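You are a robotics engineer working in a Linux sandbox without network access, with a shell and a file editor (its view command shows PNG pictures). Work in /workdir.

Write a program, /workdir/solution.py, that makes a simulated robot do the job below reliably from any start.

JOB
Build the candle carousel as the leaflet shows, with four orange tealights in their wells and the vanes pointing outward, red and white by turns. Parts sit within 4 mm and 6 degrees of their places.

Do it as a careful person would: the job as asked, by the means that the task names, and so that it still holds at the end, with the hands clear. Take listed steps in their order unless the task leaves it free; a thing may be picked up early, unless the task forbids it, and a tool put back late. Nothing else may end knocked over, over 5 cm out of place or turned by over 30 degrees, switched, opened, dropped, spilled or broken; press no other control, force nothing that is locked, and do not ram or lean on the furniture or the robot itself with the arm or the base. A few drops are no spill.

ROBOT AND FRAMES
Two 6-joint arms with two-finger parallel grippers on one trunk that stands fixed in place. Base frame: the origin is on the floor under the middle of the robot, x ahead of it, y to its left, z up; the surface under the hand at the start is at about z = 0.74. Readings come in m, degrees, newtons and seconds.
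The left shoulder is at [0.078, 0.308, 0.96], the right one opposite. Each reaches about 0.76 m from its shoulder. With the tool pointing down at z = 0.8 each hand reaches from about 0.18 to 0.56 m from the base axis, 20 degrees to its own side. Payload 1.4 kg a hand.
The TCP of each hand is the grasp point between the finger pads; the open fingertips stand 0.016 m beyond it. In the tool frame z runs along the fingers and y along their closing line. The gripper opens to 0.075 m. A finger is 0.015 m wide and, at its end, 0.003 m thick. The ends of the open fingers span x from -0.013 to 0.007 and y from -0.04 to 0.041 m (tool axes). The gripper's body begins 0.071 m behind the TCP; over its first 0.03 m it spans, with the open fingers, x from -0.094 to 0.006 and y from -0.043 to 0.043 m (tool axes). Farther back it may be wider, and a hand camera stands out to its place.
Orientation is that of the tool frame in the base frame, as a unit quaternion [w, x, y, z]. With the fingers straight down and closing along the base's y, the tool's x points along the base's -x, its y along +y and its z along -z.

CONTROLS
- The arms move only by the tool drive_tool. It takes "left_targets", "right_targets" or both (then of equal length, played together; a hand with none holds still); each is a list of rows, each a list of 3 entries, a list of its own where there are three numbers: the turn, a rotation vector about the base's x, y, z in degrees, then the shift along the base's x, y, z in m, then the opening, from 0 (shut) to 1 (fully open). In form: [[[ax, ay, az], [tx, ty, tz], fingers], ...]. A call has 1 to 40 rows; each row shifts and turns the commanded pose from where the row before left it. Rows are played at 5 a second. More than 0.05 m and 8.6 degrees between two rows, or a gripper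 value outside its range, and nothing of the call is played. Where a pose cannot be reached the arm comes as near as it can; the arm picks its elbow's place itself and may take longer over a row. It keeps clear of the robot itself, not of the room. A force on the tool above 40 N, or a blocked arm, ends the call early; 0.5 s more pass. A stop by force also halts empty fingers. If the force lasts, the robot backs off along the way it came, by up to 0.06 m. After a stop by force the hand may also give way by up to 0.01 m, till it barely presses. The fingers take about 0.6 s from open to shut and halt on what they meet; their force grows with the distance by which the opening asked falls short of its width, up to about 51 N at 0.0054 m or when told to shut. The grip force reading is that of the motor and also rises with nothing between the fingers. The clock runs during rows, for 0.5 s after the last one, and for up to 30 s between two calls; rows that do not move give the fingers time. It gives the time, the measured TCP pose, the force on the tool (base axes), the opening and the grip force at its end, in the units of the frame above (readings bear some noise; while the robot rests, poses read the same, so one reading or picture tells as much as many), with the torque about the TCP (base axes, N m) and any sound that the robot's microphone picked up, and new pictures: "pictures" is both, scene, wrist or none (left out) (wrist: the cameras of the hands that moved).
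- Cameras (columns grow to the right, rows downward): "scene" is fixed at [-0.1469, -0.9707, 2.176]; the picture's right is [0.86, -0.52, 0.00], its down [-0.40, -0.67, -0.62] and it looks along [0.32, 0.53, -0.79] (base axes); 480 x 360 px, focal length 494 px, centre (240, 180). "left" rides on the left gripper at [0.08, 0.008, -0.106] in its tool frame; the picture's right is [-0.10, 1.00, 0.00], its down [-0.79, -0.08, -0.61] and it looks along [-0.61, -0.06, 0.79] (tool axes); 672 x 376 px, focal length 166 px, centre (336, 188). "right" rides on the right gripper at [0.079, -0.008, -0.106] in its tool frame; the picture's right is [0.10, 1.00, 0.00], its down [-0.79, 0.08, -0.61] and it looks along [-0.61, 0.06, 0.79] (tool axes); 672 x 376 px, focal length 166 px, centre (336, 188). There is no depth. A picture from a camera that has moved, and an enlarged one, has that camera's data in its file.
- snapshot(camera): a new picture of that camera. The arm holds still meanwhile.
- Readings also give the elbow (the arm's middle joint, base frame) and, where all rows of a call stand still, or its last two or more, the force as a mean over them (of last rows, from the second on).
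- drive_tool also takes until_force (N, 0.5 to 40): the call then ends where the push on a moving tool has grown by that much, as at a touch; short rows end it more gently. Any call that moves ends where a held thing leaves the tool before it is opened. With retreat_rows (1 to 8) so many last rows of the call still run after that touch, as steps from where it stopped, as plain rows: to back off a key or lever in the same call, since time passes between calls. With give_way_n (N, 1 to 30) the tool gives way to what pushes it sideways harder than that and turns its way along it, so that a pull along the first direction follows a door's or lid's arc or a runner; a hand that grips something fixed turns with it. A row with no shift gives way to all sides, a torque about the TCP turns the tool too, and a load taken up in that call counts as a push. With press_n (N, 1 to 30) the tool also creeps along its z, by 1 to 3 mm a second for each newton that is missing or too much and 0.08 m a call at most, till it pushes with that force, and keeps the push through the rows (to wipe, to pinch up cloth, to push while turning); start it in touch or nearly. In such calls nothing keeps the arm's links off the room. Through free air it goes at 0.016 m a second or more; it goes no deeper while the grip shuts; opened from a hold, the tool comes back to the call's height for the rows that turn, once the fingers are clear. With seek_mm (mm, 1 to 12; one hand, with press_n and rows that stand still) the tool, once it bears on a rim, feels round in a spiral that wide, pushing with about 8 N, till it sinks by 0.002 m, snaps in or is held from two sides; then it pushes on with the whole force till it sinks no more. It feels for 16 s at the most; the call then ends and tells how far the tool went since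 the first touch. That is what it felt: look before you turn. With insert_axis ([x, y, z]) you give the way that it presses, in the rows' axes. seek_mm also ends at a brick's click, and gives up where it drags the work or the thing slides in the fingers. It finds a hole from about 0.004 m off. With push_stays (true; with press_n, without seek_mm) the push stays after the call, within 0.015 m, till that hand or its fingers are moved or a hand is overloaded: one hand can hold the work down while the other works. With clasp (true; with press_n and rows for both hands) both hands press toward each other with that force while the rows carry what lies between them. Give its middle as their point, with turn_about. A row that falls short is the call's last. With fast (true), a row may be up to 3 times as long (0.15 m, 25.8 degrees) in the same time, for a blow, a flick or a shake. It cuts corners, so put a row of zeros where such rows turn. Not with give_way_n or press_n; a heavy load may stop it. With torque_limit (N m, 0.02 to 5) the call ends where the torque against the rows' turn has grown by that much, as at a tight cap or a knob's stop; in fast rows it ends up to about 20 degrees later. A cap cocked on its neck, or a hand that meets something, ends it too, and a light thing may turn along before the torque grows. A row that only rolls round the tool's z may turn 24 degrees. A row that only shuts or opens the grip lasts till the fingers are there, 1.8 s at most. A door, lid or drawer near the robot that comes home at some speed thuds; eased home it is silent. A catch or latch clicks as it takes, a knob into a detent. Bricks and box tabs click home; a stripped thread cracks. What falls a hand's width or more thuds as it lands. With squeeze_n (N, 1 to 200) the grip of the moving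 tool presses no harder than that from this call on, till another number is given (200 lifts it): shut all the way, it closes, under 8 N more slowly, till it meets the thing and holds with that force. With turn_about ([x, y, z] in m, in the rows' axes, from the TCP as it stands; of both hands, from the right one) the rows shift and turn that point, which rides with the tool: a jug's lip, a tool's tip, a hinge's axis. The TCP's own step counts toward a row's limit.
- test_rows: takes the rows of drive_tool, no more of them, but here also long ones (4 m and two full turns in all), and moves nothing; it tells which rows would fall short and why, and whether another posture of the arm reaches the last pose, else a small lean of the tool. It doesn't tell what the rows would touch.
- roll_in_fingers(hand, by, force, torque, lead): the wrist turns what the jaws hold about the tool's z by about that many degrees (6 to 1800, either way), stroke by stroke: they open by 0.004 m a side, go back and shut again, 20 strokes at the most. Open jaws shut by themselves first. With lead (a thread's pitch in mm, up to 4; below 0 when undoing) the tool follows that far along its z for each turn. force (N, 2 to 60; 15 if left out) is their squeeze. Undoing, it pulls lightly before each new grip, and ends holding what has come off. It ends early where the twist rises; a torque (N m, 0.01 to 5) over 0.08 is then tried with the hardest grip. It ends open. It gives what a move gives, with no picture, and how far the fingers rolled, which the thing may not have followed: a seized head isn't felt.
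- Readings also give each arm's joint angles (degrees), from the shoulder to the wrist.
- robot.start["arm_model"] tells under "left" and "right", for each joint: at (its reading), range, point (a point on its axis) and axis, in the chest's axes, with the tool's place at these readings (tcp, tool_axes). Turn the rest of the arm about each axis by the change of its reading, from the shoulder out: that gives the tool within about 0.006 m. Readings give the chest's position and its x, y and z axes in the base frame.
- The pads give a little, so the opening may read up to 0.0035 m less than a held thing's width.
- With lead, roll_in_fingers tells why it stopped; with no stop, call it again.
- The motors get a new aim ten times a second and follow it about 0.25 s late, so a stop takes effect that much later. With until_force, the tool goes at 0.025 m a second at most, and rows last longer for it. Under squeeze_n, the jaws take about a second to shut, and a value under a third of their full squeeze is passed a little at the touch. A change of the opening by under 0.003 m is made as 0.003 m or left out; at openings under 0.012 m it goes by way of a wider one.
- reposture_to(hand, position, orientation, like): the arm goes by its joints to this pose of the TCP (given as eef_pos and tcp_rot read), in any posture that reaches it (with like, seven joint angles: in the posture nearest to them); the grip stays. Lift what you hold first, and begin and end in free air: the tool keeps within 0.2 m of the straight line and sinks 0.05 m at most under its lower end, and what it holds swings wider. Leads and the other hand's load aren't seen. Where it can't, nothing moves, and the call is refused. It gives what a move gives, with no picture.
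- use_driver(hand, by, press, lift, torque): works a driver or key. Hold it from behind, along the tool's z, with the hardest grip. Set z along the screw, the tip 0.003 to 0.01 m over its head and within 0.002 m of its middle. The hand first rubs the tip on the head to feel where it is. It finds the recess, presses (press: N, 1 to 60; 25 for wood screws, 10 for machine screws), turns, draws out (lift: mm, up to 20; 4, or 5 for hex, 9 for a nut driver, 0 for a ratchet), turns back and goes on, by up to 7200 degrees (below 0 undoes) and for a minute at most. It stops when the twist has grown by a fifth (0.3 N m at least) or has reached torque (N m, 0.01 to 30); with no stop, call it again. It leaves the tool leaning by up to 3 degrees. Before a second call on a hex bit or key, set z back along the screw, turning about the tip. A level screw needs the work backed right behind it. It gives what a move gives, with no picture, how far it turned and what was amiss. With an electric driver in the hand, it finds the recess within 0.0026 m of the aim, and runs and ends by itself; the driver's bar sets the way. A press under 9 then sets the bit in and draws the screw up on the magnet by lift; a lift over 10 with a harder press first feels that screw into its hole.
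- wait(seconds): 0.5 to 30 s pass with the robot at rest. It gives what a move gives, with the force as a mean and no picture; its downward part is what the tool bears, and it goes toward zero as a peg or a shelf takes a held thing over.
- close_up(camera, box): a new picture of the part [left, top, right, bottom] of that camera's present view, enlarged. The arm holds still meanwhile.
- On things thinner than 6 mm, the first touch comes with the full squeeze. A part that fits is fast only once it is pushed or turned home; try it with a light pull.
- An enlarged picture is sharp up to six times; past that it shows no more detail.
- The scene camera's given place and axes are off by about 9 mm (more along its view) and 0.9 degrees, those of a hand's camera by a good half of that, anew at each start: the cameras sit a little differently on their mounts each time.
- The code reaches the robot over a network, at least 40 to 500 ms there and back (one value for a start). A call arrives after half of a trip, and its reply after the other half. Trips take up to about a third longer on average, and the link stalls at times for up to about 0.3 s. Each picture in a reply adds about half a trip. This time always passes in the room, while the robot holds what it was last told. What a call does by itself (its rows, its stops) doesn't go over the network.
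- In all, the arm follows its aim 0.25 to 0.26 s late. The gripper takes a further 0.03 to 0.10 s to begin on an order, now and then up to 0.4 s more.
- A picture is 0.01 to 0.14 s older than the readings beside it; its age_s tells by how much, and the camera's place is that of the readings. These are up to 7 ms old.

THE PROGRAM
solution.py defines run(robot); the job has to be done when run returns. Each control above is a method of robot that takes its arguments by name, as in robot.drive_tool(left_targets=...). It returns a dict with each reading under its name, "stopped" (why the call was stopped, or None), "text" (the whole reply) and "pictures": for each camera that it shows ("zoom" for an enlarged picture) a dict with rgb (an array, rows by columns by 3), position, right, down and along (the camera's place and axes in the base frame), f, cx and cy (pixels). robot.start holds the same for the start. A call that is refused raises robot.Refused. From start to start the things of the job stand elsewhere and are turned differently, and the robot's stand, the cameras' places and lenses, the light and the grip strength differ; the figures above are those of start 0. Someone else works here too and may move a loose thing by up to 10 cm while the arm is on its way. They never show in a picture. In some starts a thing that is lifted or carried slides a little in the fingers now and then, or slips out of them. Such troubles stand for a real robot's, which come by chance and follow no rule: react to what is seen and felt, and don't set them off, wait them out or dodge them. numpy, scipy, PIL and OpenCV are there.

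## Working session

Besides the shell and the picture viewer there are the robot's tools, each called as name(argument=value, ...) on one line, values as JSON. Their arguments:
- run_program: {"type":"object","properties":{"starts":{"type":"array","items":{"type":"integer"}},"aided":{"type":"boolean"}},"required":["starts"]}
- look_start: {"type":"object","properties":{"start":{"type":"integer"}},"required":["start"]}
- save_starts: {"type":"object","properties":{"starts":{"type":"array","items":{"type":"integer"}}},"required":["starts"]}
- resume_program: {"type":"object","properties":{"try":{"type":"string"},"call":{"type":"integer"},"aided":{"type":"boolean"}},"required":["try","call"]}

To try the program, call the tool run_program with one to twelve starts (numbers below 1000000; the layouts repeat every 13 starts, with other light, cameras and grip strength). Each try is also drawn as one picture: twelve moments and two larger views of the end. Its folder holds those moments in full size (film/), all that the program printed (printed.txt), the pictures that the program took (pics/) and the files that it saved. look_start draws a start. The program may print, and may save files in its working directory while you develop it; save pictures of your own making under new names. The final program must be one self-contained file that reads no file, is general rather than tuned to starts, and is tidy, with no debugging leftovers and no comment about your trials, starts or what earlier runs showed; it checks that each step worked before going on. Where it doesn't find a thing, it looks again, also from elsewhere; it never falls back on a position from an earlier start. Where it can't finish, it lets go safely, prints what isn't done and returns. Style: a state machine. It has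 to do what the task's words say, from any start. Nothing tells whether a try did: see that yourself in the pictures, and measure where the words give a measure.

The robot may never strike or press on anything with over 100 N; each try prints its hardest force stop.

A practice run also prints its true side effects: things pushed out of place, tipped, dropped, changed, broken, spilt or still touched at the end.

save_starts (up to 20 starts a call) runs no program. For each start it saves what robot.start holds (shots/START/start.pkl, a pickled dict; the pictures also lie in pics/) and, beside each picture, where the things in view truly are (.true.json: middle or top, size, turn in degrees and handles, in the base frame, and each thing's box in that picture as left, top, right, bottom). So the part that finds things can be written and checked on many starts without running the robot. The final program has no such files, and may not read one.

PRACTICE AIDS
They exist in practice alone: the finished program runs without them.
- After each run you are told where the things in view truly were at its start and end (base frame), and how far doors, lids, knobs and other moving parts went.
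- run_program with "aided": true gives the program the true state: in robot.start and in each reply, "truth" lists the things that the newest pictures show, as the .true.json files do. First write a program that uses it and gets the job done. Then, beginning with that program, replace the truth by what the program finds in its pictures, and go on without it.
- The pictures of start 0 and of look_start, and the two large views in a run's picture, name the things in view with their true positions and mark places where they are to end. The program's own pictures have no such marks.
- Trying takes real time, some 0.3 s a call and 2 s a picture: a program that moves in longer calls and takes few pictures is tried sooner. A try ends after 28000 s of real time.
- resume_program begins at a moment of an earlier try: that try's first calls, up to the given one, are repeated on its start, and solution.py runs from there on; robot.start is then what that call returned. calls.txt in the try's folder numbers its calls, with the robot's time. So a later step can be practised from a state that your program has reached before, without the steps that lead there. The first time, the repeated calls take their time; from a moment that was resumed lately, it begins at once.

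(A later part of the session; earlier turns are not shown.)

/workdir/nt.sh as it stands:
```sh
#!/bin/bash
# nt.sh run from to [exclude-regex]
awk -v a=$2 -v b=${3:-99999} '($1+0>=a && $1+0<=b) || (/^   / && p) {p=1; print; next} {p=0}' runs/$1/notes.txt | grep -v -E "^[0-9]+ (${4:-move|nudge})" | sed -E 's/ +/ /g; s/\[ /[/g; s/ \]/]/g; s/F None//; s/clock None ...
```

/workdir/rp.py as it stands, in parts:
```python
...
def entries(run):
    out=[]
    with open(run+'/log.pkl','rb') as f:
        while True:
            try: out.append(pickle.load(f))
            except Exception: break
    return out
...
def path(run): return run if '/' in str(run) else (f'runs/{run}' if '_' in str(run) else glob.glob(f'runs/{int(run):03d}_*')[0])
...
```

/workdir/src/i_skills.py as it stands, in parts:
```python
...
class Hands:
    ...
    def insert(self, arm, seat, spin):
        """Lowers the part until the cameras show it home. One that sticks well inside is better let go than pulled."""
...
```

```bash
cd /workdir && cat src/g_scene.py && cat src/e_belief.py
```

```text
# ---------------------------------------------------------------- the scene

INVENTORY = list(FLAT) + [HUB, TREE] + [TEALIGHT] * 4 + [FINIAL, SPINDLE] + list(VANES) * 3
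WARM = ('wood', 'wax', 'brass')
GRID = 0.003
WORK_AREA = np.stack(np.meshgrid(np.arange(0.1, 0.8, GRID), np.arange(-0.62, 0.66, GRID), TABLE + 0.02), -1)[:, :, 0]


def highest(marked):
    """Of some pairs of a mark and a finding, the one with the highest mark."""
    return max(marked, key=lambda pair: pair[0], default=(0, None))


class Scene:
    """Both arms and all things, kept up to date from the hand cameras."""

    def __init__(self, robot):
        self.belief = Belief()
        self.arms = [Arm(robot, side, self.belief) for side in ('left', 'right')]
        self.arms[1].partner, self.arms[0].partner = self.arms
        self.things = [Thing(self.belief, kind) for kind in INVENTORY]
        self.base, self.surveyed = self.things[0], False

    def of_kind(self, *kinds):
        return [t for t in self.things if t.kind in kinds]

    def loose(self):
        return [t for t in self.things if t.kind not in FLAT and not t.seat]

    def blockers(self, *skip):
        found = [(t.shape, t.T) for t in self.things if t.known and t not in skip]
        return found + [(s, arm.T) for arm in self.arms if arm not in skip for s in (jaws(arm.width), PALM)]

    def masks(self, kind, skip=None):
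        """What has to be left out of a picture before the kind's colour is judged."""
        alike = WARM if kind.colour in WARM else (kind.colour,)
        masks = [(jaws(arm.width).pieces + PALM.pieces[:2], arm.T) for arm in self.arms]
        for t in self.things:
            if t.known and t is not skip and (t.kind.colour in alike or kind in BOARDS):
                masks.append((t.shape.pieces, t.T))
            elif t.known and t.kind in BOARDS and kind.colour in WARM[:2]:
                masks.append((t.shape.pieces[1:], t.T))
        return masks

    def look(self, arm, node, points, border=0.006):
        """A picture of some points of the node, wide enough for what is in doubt."""
        H = node.against(arm.camera)
        return arm.look(points, border + 2 * math.sqrt(np.trace(H[:3] @ self.belief.P @ H[:3].T)))

    def weigh(self, arm, node, fit):
        """Corrects the belief by a fit, unless the two are too far apart for both to be right."""
        step, H = gap(node.T, fit.T), fit.rows @ node.against(arm.camera)
        values, turn = fit.values + fit.rows @ step, np.linalg.norm(step[3:])
        bend = doubt(turn * (0.1 * turn + 0.5 * np.linalg.norm(step[:3])) / MM, 0.3 * turn ** 2 / RAD)
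        noise = fit.noise + fit.rows @ bend @ fit.rows.T
        surprise = values @ np.linalg.solve(H @ self.belief.P @ H.T + noise, values)
        note('surprise', surprise)
        if surprise > 45:
            return False
        self.belief.correct(H, values, noise * max(1.0, surprise / 12))
        fit.view.C = arm.camera.T
        return True

    def measure(self, arm, view, node, shape, least=0.55):
        """Fits the shape where the node is thought to be; tells whether the picture bears that out."""
        view.C, H = arm.camera.T, node.against(arm.camera)
        fit = Fit(view, shape, node.T, H @ self.belief.P @ H.T * 1.5 + doubt(0.2, 0.2), self.blockers(node))
        note('fit', arm.side, node, fit, least)
        return fit.support >= least and fit.shown > 0.12 and self.weigh(arm, node, fit)

    def track(self, arm, view, thing, slack, tries=20):
        """Measures a thing that may have shifted by slack (a covariance in its parent's axes), if it is still there."""
        found = self.measure(arm, view, thing, thing.shape, 0.75) or self.retrace(arm, view, thing, slack, tries)
        if found and thing.kind is SPINDLE and thing.parent and not thing.seat:
            self.find_ends(arm, view, thing)
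        return found

    def find_ends(self, arm, view, rod):
        """The spindle's sides don't tell how far it has slid along itself, so this looks where they end."""
        _, P, uv, n, tone, _ = view.edge_points(SHAFT, rod.T, self.blockers(rod))
        if len(P) < 10:
            return
        reach = max(2.5, 0.8 * MM * view.f / np.linalg.norm(rod.middle - view.eye))
        offset, strength = view.find_edges(uv, n, tone, reach)
        within = view.project(apply(rod.T, P * (0.5, 0.5, 1)))[0]
        votes = ((np.abs(offset) < 0.7 * reach) & (strength > 0.025)).any(1) - 1
        votes = votes + view.sample(view.chance('brass'), within[None])[0]
        slide = max(range(-30, 31), key=lambda s: votes[np.abs(P[:, 2] / MM - 75 - s) < 73.5].sum() - 0.5 * abs(s))
        note('ends', slide)
        if abs(slide) > 2:
            axis = np.r_[rod.local[:3, 2], 0, 0, 0] * MM
            rod.absorb(slide * axis)
            rod.loosen(2 * np.outer(axis, axis))
            self.measure(arm, view, rod, rod.shape)

    def retrace(self, arm, view, thing, slack, tries):
        """Fits the thing from many poses within its slack, and takes the best fit if it is good enough."""
        H, kind = thing.against(arm.camera), thing.kind
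        covariance = H @ self.belief.P @ H.T + thing.axes() @ slack @ thing.axes().T + doubt(1.5, 0.5)
        blockers, masks = self.blockers(thing), self.masks(kind, thing)
        steps = RANDOM.multivariate_normal(np.zeros(6), covariance, tries) * np.linspace(0, 1.3, tries)[:, None]
        fits = [Fit(view, thing.shape, nudged(thing.T, step), covariance / 2, blockers) for step in steps]
        fits = sorted(fits, key=lambda fit: -fit.support)[:6]
        mark, fit = highest((fit.support + 0.2 * likeness(view, kind, fit.T, masks), fit) for fit in fits)
        note('track', kind.name, round(mark, 2), round(fit.support, 2), gap(thing.T, fit.T) / np.repeat([MM, RAD], 3))
        if mark < 0.55 or fit.shown < (0.3 if kind is SPINDLE else 0.12):
            return False
        seen = inv(view.C) @ kind.nearest(fit.T, thing.T)
        if self.weigh_again(arm, view, thing, seen):
            return True
        if mark < 0.72:
            return False
        thing.loosen(slack)
        arm.unsettle(np.full(6, 0.7))
        return self.weigh_again(arm, view, thing, seen)

    def settle(self, thing):
        """Corrects the belief where it has the thing sunk into the table or a board."""
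        corners = thing.corners
        depths = TABLE - corners[:, 2]
        for board in self.of_kind(*BOARDS):
            on_board = apply(inv(board.T), corners)
            over = (np.abs(on_board) < BOARD_TOP.max(0) - 0.004)[:, :2].all(1)
            depths = np.where(over, -on_board[:, 2], depths)
        k = np.argmax(depths)
        note('settle', round(depths[k] / MM, 1))
        if depths[k] > 0:
            self.belief.correct(thing.jacobian(corners[k])[2:3], depths[k:k + 1], (0.5 * MM) ** 2)

    def seeds(self, view, kind, skip=None):
        """Places where the picture has a spot of the kind's colour and size that nothing known explains."""
        if kind is LEAFLET:
            return [self.base.middle + (x, y, -0.003) for x, y in ((0.22, 0.03), (0.3, -0.05))]
        if kind in BOARDS:
            return [p for p in [self.beside_base(kind)] if view.inside(view.project(p)[0])]
        masks = self.masks(kind, skip) + [(t.shape.pieces, t.T) for t in self.of_kind(LEAFLET) if t.known]
        field = ramp(view.field(kind.colour, WORK_AREA, masks), 0.35, 0.9)
        size = kind.blob / GRID
        spots = cv2.GaussianBlur(field, (0, 0), size) - cv2.GaussianBlur(field, (0, 0), 2.2 * size)
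        peaks = (spots == ndimage.maximum_filter(spots, int(kind.span / GRID))) & (spots > 0.12)
        return WORK_AREA[peaks][np.argsort(-spots[peaks])]

    def first_doubt(self, kind, view, T):
        """How well a silhouette tells the pose: well across the line of sight, poorly along it."""
        if kind in FLAT:
            return doubt(12, 5) if kind is BASE else doubt([14, 14, 4], [1, 1, 4])
        ray = unit(apply(T, kind.heart) - view.eye)
        covariance = doubt(2, 11)
        covariance[:3, :3] += np.outer(ray, ray) * (0.008 / min(ray[2], -0.4)) ** 2
        lever = carry(T[:3, 3] - apply(T, kind.heart))
        return lever @ covariance @ lever.T

    def guesses(self, view, thing, point):
        kind, floor = thing.kind, TABLE + (0 if thing.kind in FLAT else 0.006)
        if self.base.known and kind not in FLAT:
            top = view.on_level(view.project(point)[0], self.base.T[2, 3])
            floor = top[2] if np.abs(apply(inv(self.base.T), top)).max() < 0.075 else floor
        match = Match(view, kind, point, self.masks(kind, thing), 0.8 if kind in BOARDS else 0.6)
        return match.guesses(floor, 8 if kind.folds == 1 else 4)

    def board_of(self, kind):
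        return self.of_kind(VANE_BOARD if kind in VANES + (VANE_BOARD,) else SPINDLE_BOARD)[0]

    def rack_of(self, thing):
        """The board in one of whose holes the thing stands, if there is one."""
        board = self.board_of(thing.kind)
        steps = [gap(board.T @ place, thing.T) for place in RACKED.get(thing.kind, []) if board.known]
        upright = thing.T[2, 2] > math.cos(15 * RAD)
        return board if upright and any(np.linalg.norm(step[:3]) < 0.015 for step in steps) else None

    def beside_base(self, kind):
        """Roughly where the kind's board lies: the vanes come on the right of the base, the other parts on its left."""
        board = self.board_of(kind)
        return board.middle if board.known else self.base.middle + (0, -0.27 if board.kind is VANE_BOARD else 0.29, 0)

    def likely(self, kind, point):
        """Whether the point is on or near the board on which the kind comes."""
        board = self.board_of(kind)
        return kind in FLAT or (board.known and (np.abs(apply(inv(board.T), point))[:2] < (0.23, 0.19)).all())

    def judge(self, thing, T, views, covariance=None):
        """Refines a guess in each of the pictures in turn; gives how well they bear it out, and the result."""
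        kind, marks, blockers, masks = thing.kind, [], self.blockers(thing), self.masks(thing.kind, thing)
        covariance = self.first_doubt(kind, views[0], T) if covariance is None else covariance
        for view in views:
            fit = Fit(view, kind.shape, T, covariance, blockers)
            marks.append(math.sqrt(fit.support * max(likeness(view, kind, fit.T, masks), 0)))
            T, covariance = fit.T, fit.covariance + doubt(1.5, 1.5)
        return np.mean(marks), T

    def adopt(self, arm, view, thing, T, covariance=None):
        """Takes the thing to be where a search of the picture has found it."""
        T = thing.kind.nearest(T, thing.T)
        seen = inv(view.C) @ T
        if thing.kind in FLAT:
            level = pose(frame(EZ, T[:3, 0]), [*T[:2, 3], TABLE - thing.shape.corners[:, 2].min()])
            thing.reset(level, None, doubt([40, 40, 0.1 if thing is self.base else 1], [0.03, 0.03, 10]))
        else:
            thing.reset(T, None, covariance)
        thing.seen = thing.known = True
        self.weigh_again(arm, view, thing, seen)
        return True

    def weigh_again(self, arm, view, thing, seen):
        """Weighs a pose in the camera's frame that may be far from the belief, in two goes."""
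        for _ in range(2):
            fit = Fit(view, thing.shape, view.C @ seen, doubt(2, 2), self.blockers(thing))
            if not fit.support or not self.weigh(arm, thing, fit):
                return False
        return True

    def find(self, arm, view, thing, points):
        """Searches the picture round the points for the thing; points that lead nowhere are used up.
        One picture tells poorly how a thing leans, so the free holes of its rack and its last pose are tried first."""
        kind, board = thing.kind, self.board_of(thing.kind)
        holes = [board.T @ place for place in RACKED.get(kind, []) if board.known]
        for T in holes + [thing.T] * (thing.seen and kind not in FLAT):
            if not any(t.known and np.linalg.norm(t.T[:3, 3] - T[:3, 3]) < 0.015 for t in self.loose()):
                mark, T = self.judge(thing, T, [view], doubt(3, 2))
                note('find', 'racked', kind.name, round(mark, 2))
                if mark > kind.mark * (0.65 if kind in (SPINDLE, FINIAL) else 1):
                    return self.adopt(arm, view, thing, T, doubt(4, 3))
        while points:
            mark, T = highest(self.judge(thing, T, [view]) for T in self.guesses(view, thing, points.pop(0)))
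            note('find', kind.name, round(mark, 2), T if T is None else apply(T, kind.heart))
            if mark > kind.mark:
                return self.adopt(arm, view, thing, T, 2 * self.first_doubt(kind, view, T))
        return False

    def sight_base(self, arm, view):
        """Measures the base, which ties the arms together, also where it shows far from where it is expected."""
        base = self.base
        if self.measure(arm, view, base, base.shape, 0.7):
            return True
        guesses = [T for point in self.seeds(view, BASE, base)[:2] for T in self.guesses(view, base, point)]
        mark, T = highest(self.judge(base, T, [view]) for T in guesses)
        note('base again', round(mark, 2))
        if mark < BASE.mark:
            return False
        if not self.weigh_again(arm, view, base, inv(view.C) @ BASE.nearest(T, base.T)):
            self.adopt(arm, view, base, T)
        return True

    def scan(self, arm, view, kinds=INVENTORY, anywhere=False):
        """Looks in the picture for the things that are missing."""
        for kind in dict.fromkeys(kinds):
            missing = [t for t in self.of_kind(kind) if not t.known]
            points = self.seeds(view, kind) if missing else []
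            points = [p for p in points if anywhere or self.likely(kind, p)][:len(missing) + 3]
            for thing in missing:
                if self.find(arm, view, thing, points):
                    points = [p for p in points if np.linalg.norm(p - thing.middle) > 0.6 * kind.span]


# ---------------------------------------------------------------- what is known, and how well

class Setback(Exception):
    """A step did not work out."""


class Vanished(Setback):
    """A thing is not to be seen where it should be."""


class Cramped(Setback):
    """The robot would not let an arm go on."""


class Belief:
    """One Kalman filter over the flaws of both arms and the poses of all things."""

    def __init__(self):
        self.P, self.members = np.zeros((0, 0)), []

    def enrol(self, member, covariance):
        n = len(self.P)
        self.P = block_diag(self.P, covariance)
        self.members.append(member)
        return slice(n, len(self.P))

    def correct(self, H, values, noise):
        PH = self.P @ H.T
        gain = PH @ np.linalg.inv(H @ PH + noise)
        self.P = self.P - gain @ PH.T
        self.P = (self.P + self.P.T) / 2
        for member in self.members:
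            member.absorb(gain[member.slot] @ values)

    def fade(self, slot, keep, covariance):
        """Keeps only that share of what is known of the slot, and adds new doubt."""
        self.P[slot] *= np.reshape(keep, (-1, 1))
        self.P[:, slot] *= keep
        self.P[slot, slot] += covariance


class Node:
    """A frame that rides on a parent frame, or stands in the room if it has none."""

    def __init__(self, belief, local, parent, covariance):
        self.belief, self.local, self.parent = belief, local, parent
        self.slot = belief.enrol(self, covariance)

    @property
    def T(self):
        return self.parent.T @ self.local if self.parent else self.local

    def absorb(self, step):
        self.local = nudged(self.local, step)

    def own_jacobian(self):
        return np.eye(6)

    def jacobian(self, point):
        """How the filter's state shifts this frame at a point of the room, and turns it."""
        J = self.parent.jacobian(point) if self.parent else np.zeros((6, len(self.belief.P)))
        J[:, self.slot] += carry(point - self.T[:3, 3]) @ self.axes() @ self.own_jacobian()
        return J

    def axes(self):
        return np.kron(np.eye(2), self.parent.T[:3, :3] if self.parent else np.eye(3))

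    def against(self, other):
        """The jacobian of this frame as seen from another."""
        point = self.T[:3, 3]
        return self.jacobian(point) - (other.jacobian(point) if other else 0)

    def attach(self, parent):
        """From now on the frame rides on that parent."""
        T, J, M = self.T, self.against(parent), np.eye(len(self.belief.P))
        self.parent, self.local = parent, inv(parent.T) @ T if parent else T
        M[self.slot] = self.axes().T @ J
        self.belief.P = M @ self.belief.P @ M.T

    def reset(self, local, parent, covariance):
        self.local, self.parent = local, parent
        self.belief.fade(self.slot, 0.0, covariance)

    def loosen(self, covariance):
        self.belief.fade(self.slot, 1.0, covariance)

    @contextlib.contextmanager
    def supposed(self, local):
        """For planning: as if the frame stood otherwise."""
        local, self.local = self.local, local
        try:
            yield
        finally:
            self.local = local

    def spun(self, spin):
        return self.local @ pose(rot(EZ * spin))


class Thing(Node):
    """One thing of the job. seat is its place once it has been put there. One that was seen but is no longer known
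    keeps its last pose, and is kept clear of there."""

    def __init__(self, belief, kind):
        super().__init__(belief, np.eye(4), None, doubt(1, 1))
        self.kind, self.shape = kind, kind.shape
        self.seen, self.known, self.seat = False, False, None

    def lose(self):
        self.attach(None)
        self.known = False

    @property
    def middle(self):
        return apply(self.T, self.shape.middle)

    @property
    def corners(self):
        return apply(self.T, self.shape.corners)

    def sight(self, point=None, radius=0.05):
        """Points that stand for the thing (near a point) when a view of it is planned, and the thing."""
        P = apply(self.T, np.vstack([self.shape.skin, self.shape.rows[::3, :3]]))
        P = P if point is None else P[np.linalg.norm(P - point, axis=1) < radius]
        return P[RANDOM.permutation(len(P))[:60]], self
```

```bash
cd /workdir && for x in "2018 715 745" "2044 850 870" "2016 722 742" "2025 822 842"; do set -- $x; echo "== $1"; W=230 ./nt.sh 036_start$1 $2 $3 "nudge|move|measure|track|surprise" | cut -c1-230 | head -32; done
```

```text
== 2018
716 steer 4 [-0.25 0.3 -4.41 -0.3 0.25 -0.01]
717 steer 4 [-0.23 -0.02 -1.94 -0.21 0.07 -0.01]
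718 steer 4 [-0.56 0.23 0.3 -0.1 -0.11 0.]
719 steer 4 [-0.03 -0.5 -0.72 -0.17 -0.07 -0.1]
722 steer 4 [-0.16 0.01 -0.93 -0.02 -0.15 0.02]
722 enter right tip [0.76 0.26 4.93] tilt [0.71 -0.83 -0.04] sd [0.17 0.17 0.15 0.15 0.16 0.22] q [35.04 40.65 66.7 29.03 77.02 -9.43]  true[508. 36. 930.] d[-7.48 2.35 -0.73] yaw -129.0 tilt 3
722 steer -3 [-0.51 0.04 -7.93 -0.42 0.43 0.02]
723 steer -5 [-0.67 -0.05 -4.08 -0.41 -0.05 0.24]
724 steer -6 [-0.68 -0.3 -4.15 -0.42 -0.02 0.23]
725 steer -6 [-1.3 -0.41 -4.33 -0.5 0.11 0.23]
726 steer -7 [-1.75 -0.9 -4.68 -0.55 0.18 0.19]
727 pushed right tip [1.44 0.96 -2.41] tilt [0.61 -0.25 -0.03] sd [0.3 0.27 0.46 0.16 0.17 0.22] q [35.01 41.56 66.57 28.73 76.94 -9.15] F [-4.7, -3.4, 3.6] true[509. 37. 925.] d[-7.72 2.15 -2.77] yaw -130.0 tilt 3
730 pushed right tip [0.36 0.06 0.99] tilt [-1.13 1.13 0.06] sd [0.26 0.26 0.19 0.26 0.27 0.45] q [35.03 41.39 66.5 28.74 77.06 -9.22]  true[509. 37. 925.] d[-7.23 2.2 -0.67] yaw -130.0 tilt 3
730 setback the red vane does not go in
730 state RECOVER red vane  real 1171 cpu 75
733 state CARRY red vane clock 1282.0 real 1177 cpu 75
733 carry 0.15 fit
733 state FIT red vane clock 1282.0 real 1177 cpu 75
740 steer 6 [0.75 -1.08 -9.15 -1.08 1.09 0.05]
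741 steer 6 [-0.69 -0.48 -2.18 -0.41 0.82 0.49]
742 steer 6 [0.14 -0.15 2.92 -0.07 0.22 0.42]
743 steer 6 [0.14 0.39 2.3 -0.05 0.16 0.47]
744 steer 6 [0.02 0.63 1.17 -0.11 0.25 0.49]
== 2044
850 steer 4 [-0.15 0.99 -0.81 1.35 -0.15 1.52]
851 steer 4 [-0.47 0.81 -1.08 1.24 -0.13 1.48]
852 steer 4 [-0.05 0.4 -1.08 1.12 -0.24 1.35]
855 steer 4 [0.24 0.39 -1. 1.22 -0.26 1.43]
855 enter right tip [0.29 0.13 4.99] tilt [-0.48 -0.61 0.05] sd [0.15 0.18 0.14 0.16 0.15 0.26] q [36.19 45.39 55.72 39.28 79.43 -13.93]  true[510. 39. 934.] d[-6.24 1.67 -0.8] yaw -126.0 tilt 4
855 steer -3 [-0. -0.02 -7.98 0.81 0.31 1.43]
856 steer -9 [-0.2 -0.1 -5.76 1.01 0.08 1.4]
857 steer -10 [-0.55 0.04 -6.17 1.02 0.06 1.42]
858 steer -11 [-0.89 0.39 -6.54 1.04 0.01 1.5]
859 steer -11 [-0.56 -0.93 -6.49 0.9 -0. 1.32]
860 pushed right tip [2.26 1.53 -5.3] tilt [-0.73 -0.07 0.03] sd [0.31 0.3 0.56 0.17 0.17 0.26] q [36.13 46.88 55.13 38.98 79.21 -14.] F [-12.7, -9.3, 3.0] true[512. 41. 927.] d[-6.02 1.1 -3.74] yaw -126.0 tilt 4
863 pushed right tip [-0.32 -0.44 -0.72] tilt [-2.26 1. -0.01] sd [0.24 0.24 0.19 0.3 0.26 0.52] q [36.24 46.63 54.98 39.08 79.26 -14.03]  true[512. 41. 927.] d[-6.35 2.02 -0.42] yaw -126.0 tilt 4
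863 setback the white vane does not go in
863 state RECOVER white vane  real 1435 cpu 102
866 state CARRY white vane clock 1507.9 real 1443 cpu 102
866 carry 1.28 fit
866 state FIT white vane clock 1507.9 real 1443 cpu 102
== 2016
722 steer 4 [-0.98 1.02 -0.73 0.54 0.09 0.67]
723 steer 4 [-0.95 0.79 -1.06 0.43 0.08 0.65]
724 steer 4 [-0.36 -0.48 -1.19 0.01 -0.11 0.54]
727 steer 4 [-0.23 -0.46 -0.9 0.2 -0.25 0.69]
727 enter right tip [0.99 0.93 4.89] tilt [0.41 -1.17 0.05] sd [0.21 0.29 0.24 0.21 0.18 0.37] q [22.6 28.66 78.42 53.75 71.16 -40.7]  true[451. -113. 933.] d[1.35 -15.16 -2.02] yaw -111.0 tilt 3
727 steer -3 [-0.52 -0.84 -7.89 -0.15 0.61 0.69]
728 steer -6 [-0.83 -0.29 -4.09 0.19 0.4 0.08]
729 steer -8 [-0.7 -0.98 -5.29 0.13 0.52 0.12]
730 steer -10 [-0.76 -1.04 -6.07 0.17 0.41 0.12]
731 steer -10 [-1.73 -1.31 -6.12 0.15 0.46 0.14]
732 steer -11 [-2.06 -1.65 -6.38 0.17 0.39 0.12]
733 pushed right tip [2.16 1.05 -5.36] tilt [-0.36 0.07 0.01] sd [0.49 0.37 0.55 0.22 0.2 0.37] q [22.62 30.83 77.09 54.56 71.18 -41.32] F [-9.0, -4.4, 6.0] true[453. -112. 926.] d[1.27 -15.94 -4.46] yaw -110.0 tilt 4
736 pushed right tip [0.43 -0.24 -1.11] tilt [-4.25 0.15 0.15] sd [0.18 0.21 0.19 0.34 0.24 0.41] q [22.62 30.59 76.95 54.61 71.2 -41.23]  true[453. -112. 926.] d[1.74 -15.7 -2.12] yaw -110.0 tilt 4
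736 setback the white vane does not go in
736 state RECOVER white vane  real 1087 cpu 73
739 state CARRY white vane clock 1150.1 real 1094 cpu 73
739 carry 0.26 fit
739 state FIT white vane clock 1150.1 real 1094 cpu 73
== 2025
822 steer 4 [-1.19 -0.89 -0.66 -0.92 0.36 -1.15]
823 steer 4 [0.61 0.89 0.2 -0.54 -0.02 -1.15]
824 steer 4 [0.59 0.61 0.14 -0.58 0.01 -1.16]
825 steer 4 [0.29 0.42 -0.23 -0.64 0.1 -1.16]
828 steer 4 [-0.28 0.31 -0.24 -0.44 -0.1 -1.05]
828 enter right tip [0.98 0.13 4.22] tilt [1.36 -0.88 -0.1] sd [0.21 0.19 0.18 0.19 0.18 0.35] q [45.6 35.1 67.56 50.85 95.01 15.12]  true[388. 43. 933.] d[2.1 -6.18 -0.84] yaw -149.0 tilt 4
828 steer -3 [-0.9 0.15 -7.21 -1.03 0.47 -1.05]
829 steer -7 [-0.1 -0.6 -4.87 -0.97 0.15 -1.2]
830 steer -8 [-0.63 -0.1 -5.18 -0.9 0.25 -1.11]
831 steer -9 [-0.9 0.06 -5.59 -0.83 0.24 -1.06]
832 steer -10 [-1.69 -0.86 -6.15 -0.81 0.25 -1.09]
833 pushed right tip [1.72 1.29 -4.43] tilt [0.75 -0.15 -0.06] sd [0.34 0.33 0.51 0.2 0.19 0.35] q [45.59 36.63 66.74 51.08 94.9 15.13] F [-8.0, -8.4, 3.2] true[390. 45. 927.] d[1.09 -6.84 -2.86] yaw -149.0 tilt 5
836 pushed right tip [0.76 -0.11 -0.97] tilt [-1.21 2.47 0.08] sd [0.23 0.21 0.19 0.24 0.25 0.47] q [45.59 36.52 66.58 51.05 94.93 15.11]  true[390. 45. 927.] d[1.84 -6.21 -1.19] yaw -149.0 tilt 5
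836 setback the red vane does not go in
836 state RECOVER red vane  real 1461 cpu 121
839 state CARRY red vane clock 1498.9 real 1470 cpu 121
839 carry 0.13 fit
839 state FIT red vane clock 1498.9 real 1470 cpu 121
```

```bash
cd /workdir && for x in "2018 788 812" "2031 794 812" "2031 730 750" "2024 728 750" "2048 815 845"; do set -- $x; echo "== $1"; W=200 ./nt.sh 036_start$1 $2 $3 "nudge|move|surprise|steer" | cut -c1-200 | head -36; done
```

```text
== 2018
789 measure right red vane ok sup 1.00 shown 0.93 r 0.14 [-0.35 -0.44 -0.01 0.01 0.13 0.08]
791 grasp right red vane err(tool) [-0.04 -0.62 -0.1 -0.04 -0.59 -0.15] q [21.06 65.97 50.26 44.73 63.12 -67.12] G [22.68 -1.47 18.47] [-0.5 0.12 -0.86]
792 width 8.4 9.1
794 measure right vane board NO sup 0.46 shown 4.04 r 0.14 [2.27 0.88 0.62 0.23 -0.5 0.13]
796 measure left vane board NO sup 0.51 shown 5.09 r 0.34 [0.27 -2.57 2.35 -0.31 -0.26 -0.43]
799 setback the red vane sticks in its rack
799 state RECOVER red vane clock 1430.8 real 1328 cpu 84
803 measure right hub ok sup 0.99 shown 1.03 r 0.25 [0.65 4.93 -1.88 -0.87 -0.46 -4.01]
803 rotor [-0.82 -2.62 -2.94 -3.6 -1.26 -2.42]
805 measure right hub ok sup 0.90 shown 1.25 r 0.26 [-2.2 3.24 0.37 -0.22 0.19 0.23]
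805 rotor [0.21 -4.7 -4.62 -6.29 -2.08 -4.61]
805 state CHOOSE red vane  real 1342 cpu 87
808 measure right base ok sup 0.99 shown 2.95 r 0.35 [-0.8 -0.47 -0.04 0.01 0.14 0.01]
808 measure right leaflet ok sup 0.83 shown 0.68 r 0.50 [0.7 0.28 0.81 -0.04 -0.07 0.07]
808 measure right spindle board NO sup 0.00 shown 0.00 r 0.53 [0. 0. 0. 0. 0. 0.]
808 find vane board 0.75 [0.49 -0.15 0.75]
808 state LOCATE white vane  real 1349 cpu 88
810 inspect white vane 0 0.91
810 measure right white vane ok sup 0.99 shown 1.18 r 0.17 [-0.04 0. 0.04 0.03 0.03 0.03]
812 measure right white vane ok sup 1.00 shown 1.11 r 0.18 [0.27 -3.54 -1.49 -0.3 0.33 -0.4]
812 inspect white vane 0.92 0.92
812 settle -4.0
812 things 
 white vane [574.61 -194.72 766.64] z[-0.01 -0.04 1.] yaw -89 true[579. -198. 765.] d[-4.39 3.28 1.64] yaw -89.0 tilt 2
== 2031
797 grasp right red vane err(tool) [0.23 0.07 -0.38 0.07 -0.07 -0.21] q [20.81 66.04 49.66 45.13 62.53 -67.4] G [22.68 -1.47 18.47] [-0.5 0.12 -0.86]
798 width 7.8 9.1
800 measure right vane board NO sup 0.37 shown 3.36 r 0.14 [0.85 0.33 1.55 0.16 -0.17 0.05]
802 measure left vane board NO sup 0.33 shown 5.51 r 0.33 [-0.74 -2.8 1.44 -0.21 -0.06 -0.29]
805 setback the red vane sticks in its rack
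805 state RECOVER red vane clock 1527.7 real 1399 cpu 89
810 measure left base ok sup 0.98 shown 6.58 r 0.30 [-0.2 -0.05 0.26 -0.01 0.01 0.01]
812 measure left hub ok sup 0.91 shown 1.24 r 0.22 [5.18 2.2 -3.79 -3.7 2.23 0.34]
812 rotor [1.49 -1.87 -0.76 -2.83 -1.59 -2.33]
812 state CHOOSE red vane  real 1412 cpu 90
== 2031
730 measure left red vane ok sup 0.91 shown 0.50 r 0.15 [-2.94 -1.45 0.75 4.82 -6.02 1.51]
730 measure left hub ok sup 0.94 shown 1.23 r 0.17 [0.99 -3.68 -0.75 0.24 0.88 -0.75]
731 measure right red vane ok sup 1.00 shown 0.95 r 0.14 [-1.2 0.33 1.05 0.34 1.36 -1.43]
731 measure right hub ok sup 0.87 shown 1.04 r 0.20 [-0.35 1.73 0.24 -0.33 0.16 0.2]
731 seated red vane [1.18 2.82] [-1.07 -0.76 1.15 1.85 -2.13 -0.16] true[499. 38. 910.] d[-6.91 1.82 0.01] yaw -139.0 tilt 6
731 state CHOOSE red vane  real 1193 cpu 71
731 state LOCATE red vane  real 1193 cpu 71
734 inspect red vane 0 0.94
734 measure right red vane ok sup 0.99 shown 1.03 r 0.20 [-0.11 -0.08 0.04 -0.21 0.42 -0.09]
736 measure right red vane ok sup 0.98 shown 1.02 r 0.20 [0.88 0.77 1.01 0.49 0.47 0.45]
736 inspect red vane 0.93 0.93
736 settle -0.8
736 things 
 red vane [580.07 -77.51 764.78] z[0. -0.04 1.] yaw -89 true[587. -80. 765.] d[-6.93 2.49 -0.22] yaw -89.0 tilt 2
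738 measure right vane board ok sup 0.94 shown 2.55 r 0.19 [-2.06 -0.29 -0.8 -0.03 0.15 0.15]
738 state PLAN red vane  real 1207 cpu 74
738 plan red vane 2 11.35 90
738 state TURN_ROTOR red vane  real 1211 cpu 76
738 fork left 90 90
742 measure left hub NO sup 0.30 shown 1.31 r 0.13 [0.7 0.76 0.73 0.07 0.02 0.13]
742 track hub 0.6 0.47 [0.82 -2.45 2.69 5.13 0.79 -2.56]
742 setback the hub is not where it was
742 state RECOVER red vane  real 1223 cpu 77
747 measure right hub ok sup 0.97 shown 1.15 r 0.27 [3.01 -2.58 -4.17 1.03 -1.02 -0.24]
747 rotor [1.27 -2.56 -1.9 -2.72 -1.12 -2.32]
747 state CHOOSE red vane  real 1241 cpu 79
747 state LOCATE red vane  real 1241 cpu 79
750 inspect red vane 0 0.93
750 measure right red vane ok sup 0.98 shown 1.17 r 0.19 [-0.09 0. 0.12 0.1 -0.02 0.08]
== 2024
728 measure left hub ok sup 0.84 shown 0.61 r 0.13 [-0.11 -1.43 0.9 -0.37 0.38 0.28]
728 measure left red vane ok sup 0.93 shown 0.19 r 0.17 [-0.05 0.06 0.1 0.09 0.04 0.02]
728 pushed left tip [0.24 -1.57 -12.58] tilt [-0.32 -0.83 0.08] sd [0.17 0.21 0.2 0.25 0.25 0.3] q [44.51 30.99 81.49 36.61 96.52 19.22]  true[451. -57. 914.] d[-5.37 1.74 -1.17] yaw -25.0 tilt 5
730 state CHECK red vane clock 1223.2 real 1133 cpu 79
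731 measure left red vane ok sup 0.93 shown 0.87 r 0.20 [1.14 -0.19 -0.43 2.02 3.83 1.57]
731 measure left hub ok sup 0.92 shown 0.55 r 0.16 [1.27 -0.83 -1.34 0.13 -0.64 -0.79]
732 measure right red vane ok sup 0.98 shown 1.15 r 0.17 [-1.82 -0.49 0.07 -0.17 0.53 -0.08]
732 measure right hub ok sup 1.00 shown 0.54 r 0.19 [-0.09 2.83 -1.84 -0.04 0.04 0.06]
732 seated red vane [0.76 2.82] [0.26 -0.75 0.73 0.79 2.69 -0.31] true[452. -57. 910.] d[-5.7 2.39 -1.21] yaw -24.0 tilt 5
732 state CHOOSE red vane  real 1134 cpu 79
732 state LOCATE red vane  real 1134 cpu 79
735 inspect red vane 0 0.92
735 measure right red vane ok sup 0.96 shown 1.05 r 0.19 [0.06 0.02 -0.07 0.04 0.02 0.04]
737 measure right red vane ok sup 0.99 shown 1.28 r 0.18 [-0.05 0.42 0.83 -0.35 -0.69 0.04]
737 inspect red vane 0.93 0.93
737 settle -0.1
737 things 
 red vane [565.89 -159.29 751.67] z[-0.63 -0.08 0.77] yaw 118 true[571. -163. 752.] d[-5.11 3.71 -0.33] yaw 118.0 tilt 40
737 state PLAN red vane  real 1147 cpu 81
737 plan red vane 2 6.71 0
737 state PICK red vane  real 1156 cpu 90
740 measure right red vane ok sup 0.97 shown 1.06 r 0.19 [-0.85 1.18 -0.75 0.14 -0.08 0.27]
742 measure right red vane NO sup 0.44 shown 0.96 r 0.17 [-0.57 0.66 0.29 0.02 0.16 0.]
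742 track red vane 1.13 0.96 [0.6 1.63 -0.03 -3.3 3.94 0.19]
742 setback the right arm cannot reach
742 state RECOVER red vane  real 1169 cpu 91
746 measure right hub ok sup 0.99 shown 0.99 r 0.25 [2.52 -0.46 -2.54 0.46 0.13 0.04]
746 rotor [2.82 -2.05 1.38 -1.95 1.37 -2.01]
746 state CHOOSE red vane  real 1176 cpu 93
746 state LOCATE red vane  real 1176 cpu 93
748 inspect red vane 0 0.89
748 measure right red vane ok sup 0.90 shown 1.21 r 0.18 [0.11 0.25 -0.33 -0.29 -0.71 -0.39]
750 measure right red vane ok sup 0.99 shown 1.07 r 0.20 [-0.42 0.21 -0.21 0.24 -0.58 1.1]
750 inspect red vane 0.92 0.89
750 settle -0.3
750 things 
== 2048
817 grasp right red vane err(tool) [0.37 0.57 0.69 -0.42 -0.12 -0.2] q [13.33 48.35 96.46 -5.61 80.46 -69.86] G [-5.84 0. 15.13] [0.71 0. -0.71]
818 width 6.8 8.0
820 measure right red vane ok sup 0.98 shown 0.65 r 0.17 [-0.25 -1.02 0.24 0.13 0.11 0.03]
820 state CARRY red vane  real 1324 cpu 90
820 carry 7.53 hand over
822 measure right red vane ok sup 1.00 shown 0.65 r 0.17 [-0.25 -0.39 0.57 0.02 0.05 0.11]
825 measure left red vane ok sup 0.90 shown 1.30 r 0.18 [2.68 0.76 0.48 0.01 -0.16 0.35]
827 measure left red vane ok sup 0.88 shown 1.31 r 0.17 [-0.47 -0.73 -0.16 0.09 0.15 0.13]
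828 grasp left red vane err(tool) [0.21 -0.6 0.66 0.25 0.09 -0.08] q [41.69 29.74 140.36 -71.5 68.65 37.96] G [0. 11.01 -16.43] [0. -0.87 0.5]
829 width 6.8 8.0
833 measure left red vane ok sup 0.94 shown 1.07 r 0.16 [0.44 0.15 0.05 0.16 -0.04 0.03]
833 state CARRY red vane  real 1358 cpu 91
833 state PUT_ASIDE red vane  real 1358 cpu 91
837 setback the red vane had to be laid down
837 state RECOVER red vane clock 1426.4 real 1372 cpu 92
841 measure right hub ok sup 0.90 shown 0.98 r 0.23 [1.79 -0.51 -0.57 0.5 -0.5 -0.23]
841 rotor [1.68 -2.74 0.12 -2.83 0.16 -2.78]
841 state CHOOSE red vane  real 1378 cpu 93
841 state LOCATE red vane  real 1378 cpu 93
844 inspect red vane 0 0.92
844 measure right red vane ok sup 0.97 shown 1.45 r 0.18 [0.1 0.04 -0.33 -0.06 -0.07 -0.02]
```

```bash
cd /workdir && ./py - <<'EOF'
import sys; sys.path.insert(0,'/workdir'); sys.path.insert(0,'/workdir/tmp')
from rp import *
for run,a,b in (('036_start2018',786,812),('036_start2031',792,830)):
    E=entries(path(run))
    print(run)
    for e in E:
        if a<=e[0]<=b:
            r=[x for x in e if isinstance(x,dict) and 'truth' in x]
            if r:
                for t in r[0]['truth']:
                    if t.get('name') in('vane board',): print(e[0],t.get('middle'),t.get('yaw'),t.get('tilt'))
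EOF
./py rp.py 036_start2018 789,794,796,808 raw
```

```text
036_start2018
786 None -89.0 0
787 None -89.0 0
788 None -89.0 0
789 None -89.0 0
790 None -89.0 0
791 None -89.0 0
792 None -89.0 0
793 None -89.0 4
794 None -89.0 4
795 None -89.0 4
796 None -89.0 4
797 None -89.0 0
798 None -89.0 0
799 None -89.0 0
800 None -89.0 0
801 None -89.0 0
802 None -89.0 0
803 None -89.0 0
804 None -89.0 0
805 None -89.0 0
806 None -89.0 0
807 None -89.0 0
808 None -89.0 0
809 None -89.0 0
810 None -89.0 0
811 None -89.0 0
812 None -89.0 0
036_start2031
792 None -89.0 0
793 None -89.0 0
794 None -89.0 0
795 None -89.0 0
796 None -89.0 0
797 None -89.0 0
798 None -89.0 0
799 None -89.0 4
800 None -89.0 4
801 None -89.0 4
802 None -89.0 4
803 None -89.0 0
804 None -89.0 0
805 None -89.0 0
806 None -89.0 0
807 None -89.0 0
808 None -89.0 0
809 None -89.0 0
810 None -89.0 0
814 None -89.0 0
815 None -89.0 0
816 None -89.0 0
817 None -89.0 0
824 None -89.0 0
825 None -89.0 0
826 None -89.0 0
827 None -89.0 0
828 None -89.0 0
829 None -89.0 0
```

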